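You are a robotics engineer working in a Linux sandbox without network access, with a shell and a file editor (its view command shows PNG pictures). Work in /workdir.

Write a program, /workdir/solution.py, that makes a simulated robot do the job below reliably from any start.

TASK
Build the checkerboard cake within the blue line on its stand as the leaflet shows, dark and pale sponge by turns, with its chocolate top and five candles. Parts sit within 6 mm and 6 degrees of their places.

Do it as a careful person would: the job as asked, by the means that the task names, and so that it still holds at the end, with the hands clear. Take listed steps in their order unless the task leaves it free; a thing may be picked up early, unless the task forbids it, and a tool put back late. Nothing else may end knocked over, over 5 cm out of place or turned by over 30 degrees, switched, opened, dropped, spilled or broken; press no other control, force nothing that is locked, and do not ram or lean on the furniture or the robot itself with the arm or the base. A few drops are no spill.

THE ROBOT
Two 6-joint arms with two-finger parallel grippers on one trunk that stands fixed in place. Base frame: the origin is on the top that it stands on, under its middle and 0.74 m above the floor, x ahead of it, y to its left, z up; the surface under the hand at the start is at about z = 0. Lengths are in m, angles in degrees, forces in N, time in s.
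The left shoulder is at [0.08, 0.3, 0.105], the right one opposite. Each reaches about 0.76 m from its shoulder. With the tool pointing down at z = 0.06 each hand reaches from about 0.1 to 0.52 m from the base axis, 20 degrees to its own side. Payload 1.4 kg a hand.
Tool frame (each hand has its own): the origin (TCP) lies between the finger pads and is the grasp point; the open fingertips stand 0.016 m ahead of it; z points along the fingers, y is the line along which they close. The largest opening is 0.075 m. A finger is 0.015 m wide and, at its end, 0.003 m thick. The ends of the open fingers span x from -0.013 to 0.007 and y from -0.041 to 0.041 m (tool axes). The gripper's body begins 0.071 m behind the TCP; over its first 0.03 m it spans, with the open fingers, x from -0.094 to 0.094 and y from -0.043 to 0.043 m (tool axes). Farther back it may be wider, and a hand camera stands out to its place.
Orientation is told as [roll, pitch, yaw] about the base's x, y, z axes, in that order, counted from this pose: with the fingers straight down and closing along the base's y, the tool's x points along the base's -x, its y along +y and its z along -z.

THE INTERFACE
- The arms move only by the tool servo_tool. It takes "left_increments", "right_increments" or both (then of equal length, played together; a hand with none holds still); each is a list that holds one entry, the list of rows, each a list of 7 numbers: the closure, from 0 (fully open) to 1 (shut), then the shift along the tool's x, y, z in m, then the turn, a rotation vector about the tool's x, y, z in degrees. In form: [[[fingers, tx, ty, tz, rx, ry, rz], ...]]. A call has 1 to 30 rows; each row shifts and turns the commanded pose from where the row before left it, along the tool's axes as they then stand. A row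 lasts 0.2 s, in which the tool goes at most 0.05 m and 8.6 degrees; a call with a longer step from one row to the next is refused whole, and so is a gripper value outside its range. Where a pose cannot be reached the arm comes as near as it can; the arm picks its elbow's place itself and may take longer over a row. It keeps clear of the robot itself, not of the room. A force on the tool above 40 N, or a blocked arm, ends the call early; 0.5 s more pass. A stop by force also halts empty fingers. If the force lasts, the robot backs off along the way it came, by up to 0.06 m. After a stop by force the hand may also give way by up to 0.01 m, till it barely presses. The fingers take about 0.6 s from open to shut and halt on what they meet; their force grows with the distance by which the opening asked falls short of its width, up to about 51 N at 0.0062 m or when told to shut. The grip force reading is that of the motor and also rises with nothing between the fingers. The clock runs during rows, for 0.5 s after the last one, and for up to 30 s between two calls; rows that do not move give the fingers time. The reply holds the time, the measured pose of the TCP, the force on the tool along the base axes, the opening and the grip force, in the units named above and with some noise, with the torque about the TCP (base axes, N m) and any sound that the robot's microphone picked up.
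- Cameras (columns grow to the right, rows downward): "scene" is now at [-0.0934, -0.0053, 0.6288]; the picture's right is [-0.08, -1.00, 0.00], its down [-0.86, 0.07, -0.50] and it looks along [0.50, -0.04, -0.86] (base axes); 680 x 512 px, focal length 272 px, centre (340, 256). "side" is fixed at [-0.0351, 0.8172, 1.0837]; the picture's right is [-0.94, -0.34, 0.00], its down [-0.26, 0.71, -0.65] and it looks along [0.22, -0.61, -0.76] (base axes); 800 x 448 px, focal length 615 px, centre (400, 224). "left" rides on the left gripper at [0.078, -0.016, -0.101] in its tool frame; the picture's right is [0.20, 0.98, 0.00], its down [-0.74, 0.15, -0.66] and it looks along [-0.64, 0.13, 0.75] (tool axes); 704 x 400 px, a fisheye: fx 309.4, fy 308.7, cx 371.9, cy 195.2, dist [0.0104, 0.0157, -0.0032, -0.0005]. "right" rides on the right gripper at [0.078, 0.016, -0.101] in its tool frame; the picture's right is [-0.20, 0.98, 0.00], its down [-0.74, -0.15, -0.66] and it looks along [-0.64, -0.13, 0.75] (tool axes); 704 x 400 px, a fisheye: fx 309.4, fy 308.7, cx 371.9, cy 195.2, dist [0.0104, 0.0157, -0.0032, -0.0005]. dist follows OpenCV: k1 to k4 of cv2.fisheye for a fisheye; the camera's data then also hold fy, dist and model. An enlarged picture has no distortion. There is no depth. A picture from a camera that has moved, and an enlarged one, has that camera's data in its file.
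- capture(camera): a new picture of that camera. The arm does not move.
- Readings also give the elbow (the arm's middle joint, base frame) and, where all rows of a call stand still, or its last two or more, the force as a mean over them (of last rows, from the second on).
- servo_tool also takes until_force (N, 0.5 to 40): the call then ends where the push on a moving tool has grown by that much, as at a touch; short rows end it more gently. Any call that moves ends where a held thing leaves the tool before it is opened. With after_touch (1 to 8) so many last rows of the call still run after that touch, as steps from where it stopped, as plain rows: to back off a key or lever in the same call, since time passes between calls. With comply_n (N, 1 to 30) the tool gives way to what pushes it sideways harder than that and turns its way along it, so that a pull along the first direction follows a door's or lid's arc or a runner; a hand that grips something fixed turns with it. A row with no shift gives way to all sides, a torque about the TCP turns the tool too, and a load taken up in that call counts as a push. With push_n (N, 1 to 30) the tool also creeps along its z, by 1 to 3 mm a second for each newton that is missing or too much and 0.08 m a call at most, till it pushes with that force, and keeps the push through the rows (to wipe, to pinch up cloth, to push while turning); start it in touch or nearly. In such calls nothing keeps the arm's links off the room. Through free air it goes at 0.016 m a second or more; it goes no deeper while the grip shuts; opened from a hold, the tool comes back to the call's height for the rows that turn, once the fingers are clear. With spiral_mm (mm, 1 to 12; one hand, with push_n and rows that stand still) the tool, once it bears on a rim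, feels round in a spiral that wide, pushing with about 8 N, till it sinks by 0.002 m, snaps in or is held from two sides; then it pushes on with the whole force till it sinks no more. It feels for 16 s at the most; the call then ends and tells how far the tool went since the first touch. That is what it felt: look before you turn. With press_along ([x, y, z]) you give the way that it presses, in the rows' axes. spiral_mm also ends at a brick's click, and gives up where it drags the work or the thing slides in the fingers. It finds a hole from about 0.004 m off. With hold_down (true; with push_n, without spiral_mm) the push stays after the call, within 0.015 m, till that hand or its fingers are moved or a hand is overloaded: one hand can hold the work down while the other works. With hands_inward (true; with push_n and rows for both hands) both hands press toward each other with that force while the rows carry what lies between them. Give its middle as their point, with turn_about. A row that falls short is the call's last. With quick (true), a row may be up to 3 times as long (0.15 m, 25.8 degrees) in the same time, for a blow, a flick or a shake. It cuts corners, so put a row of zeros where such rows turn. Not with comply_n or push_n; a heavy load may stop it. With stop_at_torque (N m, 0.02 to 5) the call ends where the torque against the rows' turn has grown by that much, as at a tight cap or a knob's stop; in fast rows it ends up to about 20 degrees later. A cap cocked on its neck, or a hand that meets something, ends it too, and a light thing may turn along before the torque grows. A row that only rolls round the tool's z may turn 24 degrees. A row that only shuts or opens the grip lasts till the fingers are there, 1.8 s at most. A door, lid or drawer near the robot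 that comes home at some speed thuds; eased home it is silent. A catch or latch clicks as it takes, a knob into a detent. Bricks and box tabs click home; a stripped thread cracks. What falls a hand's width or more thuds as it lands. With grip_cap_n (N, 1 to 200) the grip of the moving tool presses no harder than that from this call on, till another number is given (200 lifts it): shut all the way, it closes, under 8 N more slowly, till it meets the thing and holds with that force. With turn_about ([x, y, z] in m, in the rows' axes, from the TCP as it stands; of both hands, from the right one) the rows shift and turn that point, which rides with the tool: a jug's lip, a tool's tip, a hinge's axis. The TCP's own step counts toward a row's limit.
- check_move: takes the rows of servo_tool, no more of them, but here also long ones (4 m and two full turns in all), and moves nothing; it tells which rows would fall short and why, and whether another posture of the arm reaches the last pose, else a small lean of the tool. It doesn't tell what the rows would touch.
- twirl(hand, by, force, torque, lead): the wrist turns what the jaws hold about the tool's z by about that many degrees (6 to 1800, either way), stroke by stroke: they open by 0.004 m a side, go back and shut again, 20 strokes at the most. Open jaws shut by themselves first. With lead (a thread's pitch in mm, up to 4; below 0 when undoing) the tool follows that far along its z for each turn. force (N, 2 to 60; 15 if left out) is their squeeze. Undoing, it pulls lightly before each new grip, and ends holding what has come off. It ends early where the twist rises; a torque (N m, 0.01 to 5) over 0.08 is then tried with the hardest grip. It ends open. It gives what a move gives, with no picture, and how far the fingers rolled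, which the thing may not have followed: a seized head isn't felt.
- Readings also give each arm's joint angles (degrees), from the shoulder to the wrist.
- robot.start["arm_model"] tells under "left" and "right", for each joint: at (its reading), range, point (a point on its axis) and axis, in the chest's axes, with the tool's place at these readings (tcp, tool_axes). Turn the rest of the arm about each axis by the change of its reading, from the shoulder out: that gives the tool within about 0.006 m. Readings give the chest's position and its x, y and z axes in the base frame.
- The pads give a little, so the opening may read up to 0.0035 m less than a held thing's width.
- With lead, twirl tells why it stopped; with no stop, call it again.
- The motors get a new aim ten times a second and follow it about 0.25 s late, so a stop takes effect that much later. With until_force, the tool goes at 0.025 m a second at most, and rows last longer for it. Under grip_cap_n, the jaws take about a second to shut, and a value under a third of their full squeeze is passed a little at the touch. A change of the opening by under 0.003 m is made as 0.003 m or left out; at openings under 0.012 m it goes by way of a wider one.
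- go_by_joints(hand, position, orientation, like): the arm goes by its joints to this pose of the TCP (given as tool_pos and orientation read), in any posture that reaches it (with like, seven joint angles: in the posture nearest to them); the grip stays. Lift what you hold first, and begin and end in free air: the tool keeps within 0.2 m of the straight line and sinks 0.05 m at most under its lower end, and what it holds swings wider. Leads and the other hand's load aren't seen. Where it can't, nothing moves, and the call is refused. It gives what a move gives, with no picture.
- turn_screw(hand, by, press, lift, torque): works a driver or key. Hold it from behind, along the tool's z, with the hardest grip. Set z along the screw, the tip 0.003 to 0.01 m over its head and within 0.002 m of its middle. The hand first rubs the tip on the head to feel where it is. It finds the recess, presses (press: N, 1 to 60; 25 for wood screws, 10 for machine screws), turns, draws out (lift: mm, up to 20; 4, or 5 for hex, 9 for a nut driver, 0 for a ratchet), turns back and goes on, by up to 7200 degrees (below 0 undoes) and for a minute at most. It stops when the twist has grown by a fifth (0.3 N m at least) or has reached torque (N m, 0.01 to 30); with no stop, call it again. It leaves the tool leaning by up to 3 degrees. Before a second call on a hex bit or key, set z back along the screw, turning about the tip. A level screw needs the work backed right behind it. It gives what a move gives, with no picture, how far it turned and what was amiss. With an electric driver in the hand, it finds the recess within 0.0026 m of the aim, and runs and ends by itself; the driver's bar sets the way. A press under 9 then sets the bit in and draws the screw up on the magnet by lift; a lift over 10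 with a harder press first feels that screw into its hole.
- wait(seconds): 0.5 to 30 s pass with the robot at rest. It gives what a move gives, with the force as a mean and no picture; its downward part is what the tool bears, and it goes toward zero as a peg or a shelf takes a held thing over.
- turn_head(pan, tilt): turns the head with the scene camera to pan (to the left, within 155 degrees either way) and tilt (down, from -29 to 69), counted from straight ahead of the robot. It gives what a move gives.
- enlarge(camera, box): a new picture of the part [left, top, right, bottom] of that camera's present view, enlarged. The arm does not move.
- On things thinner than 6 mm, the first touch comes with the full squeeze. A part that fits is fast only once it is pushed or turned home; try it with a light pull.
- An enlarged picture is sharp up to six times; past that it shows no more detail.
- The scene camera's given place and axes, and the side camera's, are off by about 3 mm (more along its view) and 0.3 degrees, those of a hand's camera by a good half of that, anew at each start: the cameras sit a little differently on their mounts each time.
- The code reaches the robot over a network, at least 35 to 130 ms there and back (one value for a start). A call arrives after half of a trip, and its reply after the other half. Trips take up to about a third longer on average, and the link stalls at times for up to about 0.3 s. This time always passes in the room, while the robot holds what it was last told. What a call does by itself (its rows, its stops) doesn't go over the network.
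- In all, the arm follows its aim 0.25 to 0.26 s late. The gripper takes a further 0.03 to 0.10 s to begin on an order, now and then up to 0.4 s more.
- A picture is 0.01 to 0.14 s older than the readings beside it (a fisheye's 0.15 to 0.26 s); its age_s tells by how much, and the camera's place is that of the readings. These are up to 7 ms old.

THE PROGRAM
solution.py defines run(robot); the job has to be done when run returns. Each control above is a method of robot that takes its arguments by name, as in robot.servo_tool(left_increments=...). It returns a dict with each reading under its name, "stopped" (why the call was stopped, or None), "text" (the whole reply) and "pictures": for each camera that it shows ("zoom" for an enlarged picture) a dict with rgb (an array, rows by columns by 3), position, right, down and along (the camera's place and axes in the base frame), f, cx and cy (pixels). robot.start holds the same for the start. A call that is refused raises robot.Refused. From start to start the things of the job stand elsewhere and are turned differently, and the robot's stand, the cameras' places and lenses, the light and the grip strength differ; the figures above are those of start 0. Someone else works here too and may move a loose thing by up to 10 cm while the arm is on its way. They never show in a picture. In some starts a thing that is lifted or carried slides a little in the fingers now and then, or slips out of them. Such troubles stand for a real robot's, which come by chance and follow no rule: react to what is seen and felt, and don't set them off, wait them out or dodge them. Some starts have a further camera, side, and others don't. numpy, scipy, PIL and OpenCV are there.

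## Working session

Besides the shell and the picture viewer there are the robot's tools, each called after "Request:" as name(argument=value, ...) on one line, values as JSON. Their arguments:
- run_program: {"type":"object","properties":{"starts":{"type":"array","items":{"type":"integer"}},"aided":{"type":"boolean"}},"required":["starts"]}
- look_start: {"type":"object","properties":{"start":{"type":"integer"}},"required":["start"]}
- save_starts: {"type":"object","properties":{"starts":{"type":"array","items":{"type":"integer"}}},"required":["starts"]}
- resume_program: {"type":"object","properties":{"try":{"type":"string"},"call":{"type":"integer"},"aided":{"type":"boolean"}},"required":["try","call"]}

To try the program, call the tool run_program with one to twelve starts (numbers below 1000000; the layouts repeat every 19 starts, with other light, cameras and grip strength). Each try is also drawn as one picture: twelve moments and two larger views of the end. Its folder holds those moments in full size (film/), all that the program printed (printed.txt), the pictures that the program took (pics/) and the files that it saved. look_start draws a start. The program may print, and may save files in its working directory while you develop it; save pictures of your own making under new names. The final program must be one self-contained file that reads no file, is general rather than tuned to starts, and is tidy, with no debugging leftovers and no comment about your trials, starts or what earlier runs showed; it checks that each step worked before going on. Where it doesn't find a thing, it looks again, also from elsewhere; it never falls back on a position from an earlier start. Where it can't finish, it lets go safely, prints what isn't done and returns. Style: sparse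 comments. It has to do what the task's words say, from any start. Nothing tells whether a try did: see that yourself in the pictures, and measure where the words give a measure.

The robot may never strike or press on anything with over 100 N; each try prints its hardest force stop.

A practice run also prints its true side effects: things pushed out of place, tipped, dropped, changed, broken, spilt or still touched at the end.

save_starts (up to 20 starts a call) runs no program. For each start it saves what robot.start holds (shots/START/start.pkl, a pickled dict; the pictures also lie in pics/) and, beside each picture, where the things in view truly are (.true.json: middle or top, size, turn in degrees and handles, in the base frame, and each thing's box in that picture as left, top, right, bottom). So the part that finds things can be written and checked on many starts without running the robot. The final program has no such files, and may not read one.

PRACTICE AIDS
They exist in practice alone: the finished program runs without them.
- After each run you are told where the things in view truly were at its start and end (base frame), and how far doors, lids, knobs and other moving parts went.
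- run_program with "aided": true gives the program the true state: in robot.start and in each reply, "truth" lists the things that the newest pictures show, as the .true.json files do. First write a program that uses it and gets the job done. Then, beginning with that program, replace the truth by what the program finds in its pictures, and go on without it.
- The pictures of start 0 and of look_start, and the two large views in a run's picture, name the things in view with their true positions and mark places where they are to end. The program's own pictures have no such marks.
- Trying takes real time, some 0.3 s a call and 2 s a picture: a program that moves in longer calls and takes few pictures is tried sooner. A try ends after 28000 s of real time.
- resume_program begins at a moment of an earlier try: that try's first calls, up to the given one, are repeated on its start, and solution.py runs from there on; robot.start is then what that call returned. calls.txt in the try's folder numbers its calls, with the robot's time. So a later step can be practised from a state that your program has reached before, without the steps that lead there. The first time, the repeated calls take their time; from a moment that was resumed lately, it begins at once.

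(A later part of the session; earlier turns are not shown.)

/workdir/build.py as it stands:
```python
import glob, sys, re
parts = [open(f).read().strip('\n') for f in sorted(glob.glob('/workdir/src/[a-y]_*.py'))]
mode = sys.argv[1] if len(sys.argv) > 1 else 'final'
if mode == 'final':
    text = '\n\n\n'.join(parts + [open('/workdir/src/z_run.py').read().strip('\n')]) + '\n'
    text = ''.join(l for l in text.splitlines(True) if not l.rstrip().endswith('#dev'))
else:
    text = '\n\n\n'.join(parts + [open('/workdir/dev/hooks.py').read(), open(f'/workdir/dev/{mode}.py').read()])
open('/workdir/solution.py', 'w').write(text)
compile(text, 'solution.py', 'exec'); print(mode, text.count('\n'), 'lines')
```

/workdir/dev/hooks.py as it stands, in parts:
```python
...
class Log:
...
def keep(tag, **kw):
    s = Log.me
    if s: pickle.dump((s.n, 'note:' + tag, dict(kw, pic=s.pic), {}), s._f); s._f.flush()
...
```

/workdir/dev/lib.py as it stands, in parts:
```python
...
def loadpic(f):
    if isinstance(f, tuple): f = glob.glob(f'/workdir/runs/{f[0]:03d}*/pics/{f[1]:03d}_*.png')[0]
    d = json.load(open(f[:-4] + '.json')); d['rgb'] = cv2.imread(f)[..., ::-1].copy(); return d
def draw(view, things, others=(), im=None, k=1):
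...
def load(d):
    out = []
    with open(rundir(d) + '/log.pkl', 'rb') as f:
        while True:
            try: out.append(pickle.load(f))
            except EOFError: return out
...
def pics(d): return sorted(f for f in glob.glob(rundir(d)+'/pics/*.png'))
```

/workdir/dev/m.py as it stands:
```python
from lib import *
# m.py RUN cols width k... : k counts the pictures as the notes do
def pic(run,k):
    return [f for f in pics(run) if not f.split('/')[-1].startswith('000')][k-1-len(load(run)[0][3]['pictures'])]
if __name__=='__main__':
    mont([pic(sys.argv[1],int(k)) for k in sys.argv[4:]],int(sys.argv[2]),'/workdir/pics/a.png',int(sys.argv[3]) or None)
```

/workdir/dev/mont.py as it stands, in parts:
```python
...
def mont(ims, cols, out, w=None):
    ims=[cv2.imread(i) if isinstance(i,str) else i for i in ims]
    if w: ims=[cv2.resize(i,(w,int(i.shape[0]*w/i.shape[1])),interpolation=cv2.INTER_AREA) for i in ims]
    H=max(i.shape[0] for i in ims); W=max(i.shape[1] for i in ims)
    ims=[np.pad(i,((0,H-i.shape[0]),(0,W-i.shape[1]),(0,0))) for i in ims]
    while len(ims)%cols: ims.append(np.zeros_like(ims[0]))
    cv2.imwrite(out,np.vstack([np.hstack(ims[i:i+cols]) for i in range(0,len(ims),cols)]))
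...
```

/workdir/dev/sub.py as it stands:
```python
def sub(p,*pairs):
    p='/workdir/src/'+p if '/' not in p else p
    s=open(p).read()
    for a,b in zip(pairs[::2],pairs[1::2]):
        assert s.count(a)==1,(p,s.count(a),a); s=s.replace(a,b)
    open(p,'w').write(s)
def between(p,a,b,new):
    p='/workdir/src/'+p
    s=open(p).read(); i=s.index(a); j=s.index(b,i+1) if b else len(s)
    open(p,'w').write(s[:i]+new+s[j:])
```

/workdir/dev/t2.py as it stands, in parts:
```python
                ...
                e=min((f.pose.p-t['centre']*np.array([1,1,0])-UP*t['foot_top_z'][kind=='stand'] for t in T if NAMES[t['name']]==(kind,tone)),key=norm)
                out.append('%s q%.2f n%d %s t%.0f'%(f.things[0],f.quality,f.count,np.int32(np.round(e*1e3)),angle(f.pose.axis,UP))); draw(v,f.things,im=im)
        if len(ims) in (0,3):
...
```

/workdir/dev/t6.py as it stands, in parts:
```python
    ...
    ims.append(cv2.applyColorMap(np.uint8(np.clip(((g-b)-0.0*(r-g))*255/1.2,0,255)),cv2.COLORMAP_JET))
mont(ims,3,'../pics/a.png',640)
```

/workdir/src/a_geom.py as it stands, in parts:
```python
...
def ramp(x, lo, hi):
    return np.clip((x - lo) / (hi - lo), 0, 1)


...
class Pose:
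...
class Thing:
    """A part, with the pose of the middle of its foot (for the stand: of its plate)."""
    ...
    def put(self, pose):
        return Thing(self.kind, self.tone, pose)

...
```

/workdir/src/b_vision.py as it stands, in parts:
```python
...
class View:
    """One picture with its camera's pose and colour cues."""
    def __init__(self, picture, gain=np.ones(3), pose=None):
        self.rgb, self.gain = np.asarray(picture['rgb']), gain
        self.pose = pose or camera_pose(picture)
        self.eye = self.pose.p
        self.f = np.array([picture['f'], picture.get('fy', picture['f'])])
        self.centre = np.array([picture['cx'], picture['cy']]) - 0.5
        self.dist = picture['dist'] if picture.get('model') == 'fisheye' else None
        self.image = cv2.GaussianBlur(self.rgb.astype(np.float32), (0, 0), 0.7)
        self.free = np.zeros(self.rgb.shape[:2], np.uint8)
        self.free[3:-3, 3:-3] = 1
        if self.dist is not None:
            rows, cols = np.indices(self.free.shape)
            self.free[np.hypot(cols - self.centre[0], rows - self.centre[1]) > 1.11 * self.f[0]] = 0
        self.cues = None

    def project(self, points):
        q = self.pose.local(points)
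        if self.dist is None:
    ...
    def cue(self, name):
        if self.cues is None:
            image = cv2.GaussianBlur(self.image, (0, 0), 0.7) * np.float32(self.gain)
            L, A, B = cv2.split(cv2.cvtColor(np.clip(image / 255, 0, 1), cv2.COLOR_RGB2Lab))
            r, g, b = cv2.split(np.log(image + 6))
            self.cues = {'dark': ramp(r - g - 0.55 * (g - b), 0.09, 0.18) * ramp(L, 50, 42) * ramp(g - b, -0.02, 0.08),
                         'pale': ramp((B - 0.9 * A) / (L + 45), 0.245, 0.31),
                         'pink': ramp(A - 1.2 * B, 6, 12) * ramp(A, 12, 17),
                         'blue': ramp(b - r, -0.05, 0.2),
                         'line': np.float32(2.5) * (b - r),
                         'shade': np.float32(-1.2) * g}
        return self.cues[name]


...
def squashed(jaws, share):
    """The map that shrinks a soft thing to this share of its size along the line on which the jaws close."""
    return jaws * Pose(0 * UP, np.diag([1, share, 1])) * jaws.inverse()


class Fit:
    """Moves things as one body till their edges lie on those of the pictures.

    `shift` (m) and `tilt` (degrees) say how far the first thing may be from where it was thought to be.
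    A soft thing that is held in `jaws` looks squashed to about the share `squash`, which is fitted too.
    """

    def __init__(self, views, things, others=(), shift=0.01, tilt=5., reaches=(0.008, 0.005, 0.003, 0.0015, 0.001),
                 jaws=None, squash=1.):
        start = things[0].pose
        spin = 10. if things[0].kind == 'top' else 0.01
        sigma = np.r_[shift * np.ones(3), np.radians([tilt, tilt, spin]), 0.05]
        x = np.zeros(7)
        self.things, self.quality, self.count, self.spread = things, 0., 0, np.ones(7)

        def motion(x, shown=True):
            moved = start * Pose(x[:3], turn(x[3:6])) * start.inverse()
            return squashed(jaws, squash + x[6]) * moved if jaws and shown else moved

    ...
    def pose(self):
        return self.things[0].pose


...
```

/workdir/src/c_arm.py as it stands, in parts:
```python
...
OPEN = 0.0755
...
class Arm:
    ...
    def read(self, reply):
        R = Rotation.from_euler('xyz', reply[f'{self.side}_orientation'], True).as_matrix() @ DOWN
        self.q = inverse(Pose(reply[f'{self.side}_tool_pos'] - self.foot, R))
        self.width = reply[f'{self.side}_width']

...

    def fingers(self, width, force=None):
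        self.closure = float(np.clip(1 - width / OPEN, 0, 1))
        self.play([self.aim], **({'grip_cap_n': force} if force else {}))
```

```bash
cd /workdir/dev; python3 - <<'E'
from sub import *
sub('b_vision.py',"""'pale': ramp((B - 0.9 * A) / (L + 45), 0.245, 0.31),""","""'pale': ramp(2 * g - r - b, 0.18, 0.32) * ramp(L, 6, 16),""",
"""        start = things[0].pose
""","""        keep_fit(self, views, things, others, shift, tilt, reaches, jaws, squash)  #dev
        start = things[0].pose
""","""        self.cues = None

""","""        self.cues = None
        self.number = Log.me.pic if Log.me else 0  #dev

""")
between('c_arm.py',"    def fingers(",None,'''    def fingers(self, width, force=None):
        """Opens or shuts the fingers and waits till they stand still."""
        self.closure = float(np.clip(1 - width / OPEN, 0, 1))
        for _ in range(4):
            before = self.width
            rows = {f'{self.side}_increments': [[[self.closure, 0, 0, 0, 0, 0, 0]] * 4]}
            self.read(self.robot.servo_tool(**rows, **({'grip_cap_n': force} if force else {})))
            if min(abs(self.width - before), abs(self.width - width)) < 0.0012:
                break
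''')
E
cat >> hooks.py <<'E'
import zlib
def pack(t): return (t.kind, t.tone, t.pose.p, t.pose.R)
def keep_fit(fit, views, things, others, shift, tilt, reaches, jaws, squash):
    if Log.me and len(reaches) < 7:
        keep('fit', views=[(v.number, v.gain, v.pose.p, v.pose.R, zlib.compress(v.free.tobytes(), 1)) for v in views], things=[pack(t) for t in things], others=[pack(t) for t in others], shift=shift, tilt=tilt, reaches=reaches, jaws=jaws and (jaws.p, jaws.R), squash=squash)
E
cat > replay.py <<'E'
from m import *
def unpack(t): return Thing(t[0],t[1],Pose(t[2],t[3]))
def fits_of(run):
    L=load(run); n0=len(L[0][3]['pictures']); files=[f for f in pics(run) if not f.split('/')[-1].startswith('000')]
    for e in L:
        if e[1]=='note:fit':
            k=e[2]
            def views(k=k):
                out=[]
                for n,g,p,R,free in k['views']:
                    v=View(loadpic(files[n-1-n0]),g,Pose(p,R)); v.free=np.frombuffer(zlib.decompress(free),np.uint8).reshape(v.free.shape).copy(); out.append(v)
                return out
            yield k['views'][0][0],views,dict(things=[unpack(t) for t in k['things']],others=[unpack(t) for t in k['others']],shift=k['shift'],tilt=k['tilt'],reaches=k['reaches'],jaws=k['jaws'] and Pose(*k['jaws']),squash=k['squash'])
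if __name__=='__main__':
    run,cols,zoom=sys.argv[1],int(sys.argv[2]),float(sys.argv[3]); want=list(map(int,sys.argv[4:])); ims={}
    for n,views,kw in fits_of(run):
        if n in want:
            V=views(); f=Fit(V,**kw); print(n,f.things[0],len(f.things),'q%.2f n%d'%(f.quality,f.count),(f.pose.p-kw['things'][0].pose.p)*1e3)
            sh=[t.put(squashed(kw['jaws'],getattr(f,'squash',1))*t.pose) for t in f.things] if kw['jaws'] else f.things
            for v,i in zip(V,range(9)): ims[n,i]=draw(v,sh,kw['others'],ims.get((n,i)),zoom)
    mont(list(ims.values()),cols,'../pics/a.png')
E
cd ..; python3 build.py x_layer
```

```text
x_layer 1028 lines
```

Request:
run_program(starts=[0,17], aided=true)

```text
start 0: the program crashed; ended at 276 s after 156 calls; force stops 0; side effects: sponge large1 is still touched; sponge core2 is still touched; sponge small2 is still touched; picture: runs/012_start0/film.png
truly, at the start (base frame, m): cake stand middle [0.417, -0.07, 0.034], turned -90.0 degrees; chocolate sponge round middle [0.312, -0.23, 0.027], turned -90.0 degrees; small vanilla sponge ring middle [0.241, -0.476, 0.027], turned 3.0 degrees; large chocolate sponge ring middle [0.454, 0.29, 0.027], turned -90.0 degrees; vanilla sponge round middle [0.397, -0.253, 0.027], turned 139.0 degrees; small chocolate sponge ring middle [0.22, -0.331, 0.027], turned 63.0 degrees; large vanilla sponge ring middle [0.29, 0.29, 0.027], turned -90.0 degrees; chocolate sponge round middle [0.479, -0.214, 0.027], turned 159.0 degrees; small vanilla sponge ring middle [0.292, 0.13, 0.027], turned -90.0 degrees; large chocolate sponge ring middle [0.452, 0.125, 0.027], turned -90.0 degrees; chocolate cake top middle [0.442, -0.4, 0.026], turned -90.0 degrees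; birthday candle middle [0.244, 0.01, 0.054], turned -90.0 degrees; birthday candle middle [0.244, -0.035, 0.054], turned -90.0 degrees; birthday candle middle [0.244, -0.08, 0.054], turned -90.0 degrees; birthday candle middle [0.244, -0.125, 0.054], turned -90.0 degrees; birthday candle middle [0.244, -0.17, 0.054], turned -90.0 degrees
truly, at the end (base frame, m): cake stand middle [0.417, -0.07, 0.034], turned -90.0 degrees; chocolate sponge round middle [0.312, -0.23, 0.027], turned -90.0 degrees; small vanilla sponge ring middle [0.241, -0.476, 0.027], turned 3.0 degrees; large chocolate sponge ring middle [0.421, -0.069, 0.067], turned -128.0 degrees; vanilla sponge round middle [0.397, -0.253, 0.027], turned 139.0 degrees; small chocolate sponge ring middle [0.22, -0.331, 0.027], turned 63.0 degrees; large vanilla sponge ring middle [0.406, -0.07, 0.099], turned -114.0 degrees; chocolate sponge round middle [0.272, -0.474, 0.212], turned 82.0 degrees; small vanilla sponge ring middle [0.277, -0.478, 0.202], turned -175.0 degrees; large chocolate sponge ring middle [0.452, 0.125, 0.027], turned -90.0 degrees; chocolate cake top middle [0.442, -0.4, 0.026], turned -90.0 degrees; birthday candle middle [0.244, 0.01, 0.054], turned -90.0 degrees; birthday candle middle [0.244, -0.035, 0.054], turned -90.0 degrees; birthday candle middle [0.244, -0.08, 0.054], turned -90.0 degrees; birthday candle middle [0.244, -0.125, 0.054], turned -90.0 degrees; birthday candle middle [0.244, -0.17, 0.054], turned -90.0 degrees
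the pale small is not where it was
Traceback (most recent call last):
  File "solution.py", line 1023, in run
    try: b.add()
         ~~~~~^^
  File "solution.py", line 968, in add
    self.place(arm, grip, end, offset)
    ~~~~~~~~~~^^^^^^^^^^^^^^^^^^^^^^^^
  File "solution.py", line 940, in place
    self.check_cake(arm, view)
    ~~~~~~~~~~~~~~~^^^^^^^^^^^
  File "solution.py", line 929, in check_cake
    fit = Fit([view], [last], held + self.cake[:-1], 0.003, 0.5, (0.004, 0.002, 0.0015, 0.001))
  File "solution.py", line 374, in __init__
    found = [match(view, [thing.put(motion(x) * thing.pose) for thing in things], others, reach) for view in views]
             ~~~~~^^^^^^^^^^^^^^^^^^^^^^^^^^^^^^^^^^^^^^^^^^^^^^^^^^^^^^^^^^^^^^^^^^^^^^^^^^^^^^
  File "solution.py", line 327, in match
    for cue, edges in outline(thing, thing.pose.local(view.eye)):
                                     ~~~~~~~~~~~~~~~~^^^^^^^^^^
  File "solution.py", line 96, in local
    return (np.asarray(points) - self.p) @ np.linalg.inv(self.R).T
                                           ~~~~~~~~~~~~~^^^^^^^^
numpy.linalg.LinAlgError: Singular matrix

start 17: the program crashed; ended at 213 s after 123 calls; force stops 0; side effects: sponge core0 is still touched; sponge small2 is still touched; picture: runs/012_start17/film.png
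truly, at the start (base frame, m): cake stand middle [0.417, -0.27, 0.034], turned -90.0 degrees; chocolate sponge round middle [0.312, -0.43, 0.027], turned -90.0 degrees; small vanilla sponge ring middle [0.146, -0.483, 0.013], turned -25.0 degrees; large chocolate sponge ring middle [0.454, 0.09, 0.027], turned -90.0 degrees; vanilla sponge round middle [0.394, -0.413, 0.027], turned -113.0 degrees; small chocolate sponge ring middle [0.173, -0.635, 0.021], turned -131.0 degrees; large vanilla sponge ring middle [0.29, 0.09, 0.027], turned -90.0 degrees; chocolate sponge round middle [0.482, -0.43, 0.027], turned -90.0 degrees; small vanilla sponge ring middle [0.292, -0.07, 0.027], turned -90.0 degrees; large chocolate sponge ring middle [0.452, -0.075, 0.027], turned -90.0 degrees; chocolate cake top middle [0.442, -0.6, 0.026], turned -90.0 degrees; birthday candle middle [0.244, -0.19, 0.054], turned -90.0 degrees; birthday candle middle [0.244, -0.235, 0.054], turned -90.0 degrees; birthday candle middle [0.244, -0.28, 0.054], turned -90.0 degrees; birthday candle middle [0.244, -0.325, 0.054], turned -90.0 degrees; birthday candle middle [0.244, -0.37, 0.054], turned -90.0 degrees
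truly, at the end (base frame, m): cake stand middle [0.417, -0.27, 0.034], turned -90.0 degrees; chocolate sponge round middle [0.435, -0.272, 0.105], turned -51.0 degrees; small vanilla sponge ring middle [0.146, -0.483, 0.013], turned -25.0 degrees; large chocolate sponge ring middle [0.454, 0.09, 0.027], turned -90.0 degrees; vanilla sponge round middle [0.394, -0.413, 0.027], turned -113.0 degrees; small chocolate sponge ring middle [0.173, -0.635, 0.021], turned -131.0 degrees; large vanilla sponge ring middle [0.29, 0.09, 0.027], turned -90.0 degrees; chocolate sponge round middle [0.409, -0.478, 0.027], turned -99.0 degrees; small vanilla sponge ring middle [0.434, -0.272, 0.091], turned -121.0 degrees; large chocolate sponge ring middle [0.432, -0.272, 0.067], turned -110.0 degrees; chocolate cake top middle [0.442, -0.6, 0.026], turned -90.0 degrees; birthday candle middle [0.244, -0.19, 0.054], turned -90.0 degrees; birthday candle middle [0.244, -0.235, 0.054], turned -90.0 degrees; birthday candle middle [0.244, -0.28, 0.054], turned -90.0 degrees; birthday candle middle [0.244, -0.325, 0.054], turned -90.0 degrees; birthday candle middle [0.244, -0.37, 0.054], turned -90.0 degrees
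the dark round is not where it was
Traceback (most recent call last):
  File "solution.py", line 1023, in run
    try: b.add()
         ~~~~~^^
  File "solution.py", line 964, in add
    (cost, arm, grip, spin, end), thing = min((p for p in plans if p[0]), key=lambda p: p[0][0])
                                          ~~~^^^^^^^^^^^^^^^^^^^^^^^^^^^^^^^^^^^^^^^^^^^^^^^^^^^
ValueError: min() iterable argument is empty
```

```bash
cd /workdir; cat > dev/brief.sh <<'E'
#!/bin/bash
# brief.sh RUN : plans, last line-up error, landing, result
for d in /workdir/runs/$1*; do echo "== $d"; awk '/ error /{e=$0; n++; next} / down /{print e " (" n ")"; n=0; print; w=1; next} w&&/ last /{ k++; if ($0 ~ /rel/) l=$0; next} /PLAN|TROUBLE|TEXT/{ if(l) print l; l=""; w=0; print} END{print l}' $d/notes.txt | cut -c1-170; done
E
chmod +x dev/brief.sh; dev/brief.sh 012
```

```text
== /workdir/runs/012_start0
c17 p10 PLAN dark large left 1.53 lean 20.0 [-2.8 60.4 19.2] 12 -24
c50 p25  error [ 0.5  0.  -0.4] 0.06 (5)
c52 p26  down [-1.1  0.4  0.6] 0.12 [-0.1  0.7 -0.2]
c55 p27   last 0.92 146.0 [ 0.9 -0.1  0.9] rel [-0.2  0.3  0.8] [0.3 0.7] [0.2 0.1 0.1] | true [417. -70.  67.] t0 miss [-1.6  1.5  2.9]
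c55 p27 PLAN pale small left 0.84 lean 24.0 [-3.6  0.  21. ] -36 -48
c57 p28 TROUBLE the pale small is not where it was
c73 p33 PLAN pale small left 0.86 lean 24.0 [-3.6  0.  21. ] -36 -48
c89 p40  error [-0.1  0.5 -1.1] 0.17 (3)
c91 p41  down [-0.7  0.6  1. ] 0.77 [-0.4  0.  -1.1]
c94 p42   last 0.86 119.51 [-0.4  0.3  1.1] rel [-1.2  1.2  1.4] [0.5 0.4] [0.3 0.2 0.2] | true [417. -70.  67.] t0 miss [-2.2  2.6  3.7]
c94 p42 PLAN dark round right 1.0 lean 12.0 [-1.3  0.  30.5] 12 36
c129 p58  error [-0.7  1.2  3.3] 0.62 (6)
c132 p59  down [-7.  -4.1 19.6] 0.48 [-4.7 -2.8  7.6]
c136 p60   last 0.0 0.0 [0.  1.2 0.6] rel [-4.9 -2.4  2. ] [-0.3  0.6] [2.9 2.5 2.8] | true [425. -67. 103.] t44 miss [-11.9  -3.3 -34. ]
c136 p60 PLAN pale large left 0.84 lean 20.0 [-2.8 60.4 19.2] 12 -12

== /workdir/runs/012_start17
c14 p9 PLAN dark large right 1.0 lean 12.0 [-1.3 60.4 19.5] 36 12
c48 p25  error [-4.6 -0.9 -1.2] 2.93 (6)
c51 p26  down [-0.1 -0.2  4.4] 0.66 [ 0.  -0.1  3. ]
c54 p27   last 0.91 160.0 [0.9 0.5 0.6] rel [0.8 0.2 0.6] [0.3 0.3] [0.1 0.1 0.1] | true [ 418. -270.   67.] t0 miss [ 2.  -0.2  0.5]
c54 p27 PLAN pale small right 0.01 lean 12.0 [-1.3  0.  21.5] 36 0
c74 p36  error [ 0.5 -0.2 -1.1] 0.24 (5)
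c76 p37  down [-0.9 -0.4  4.5] 0.12 [-1.4 -0.8  1.4]
c79 p38   last 0.84 116.73 [-0.5  0.  -0.1] rel [-0.6 -0.2  1.4] [ 0.5 -0. ] [0.2 0.1 0.2] | true [ 417. -270.   67.] t0 miss [ 1.6 -0.6  1.1]
c79 p38 PLAN dark round right 0.0 lean 12.0 [-1.3  0.  30.5] -24 0
c81 p39 TROUBLE the dark round is not where it was
c94 p43 PLAN dark round right 0.01 lean 12.0 [-1.3  0.  30.5] -36 0
c116 p53  error [-7.9  0.3  1. ] 2.18 (6)
c119 p54  down [ 4.4  0.9 24.7] 1.93 [-1.6  1.5  8.7]
c123 p55   last 0.0 0 [0. 0. 0.] rel [ 44.7   9.7 -25.5] [ 3.9 -3.3] [1000. 1000. 1000.] | true [ 435. -272.  105.] t28 miss [40.4 15.8 24.7]
```

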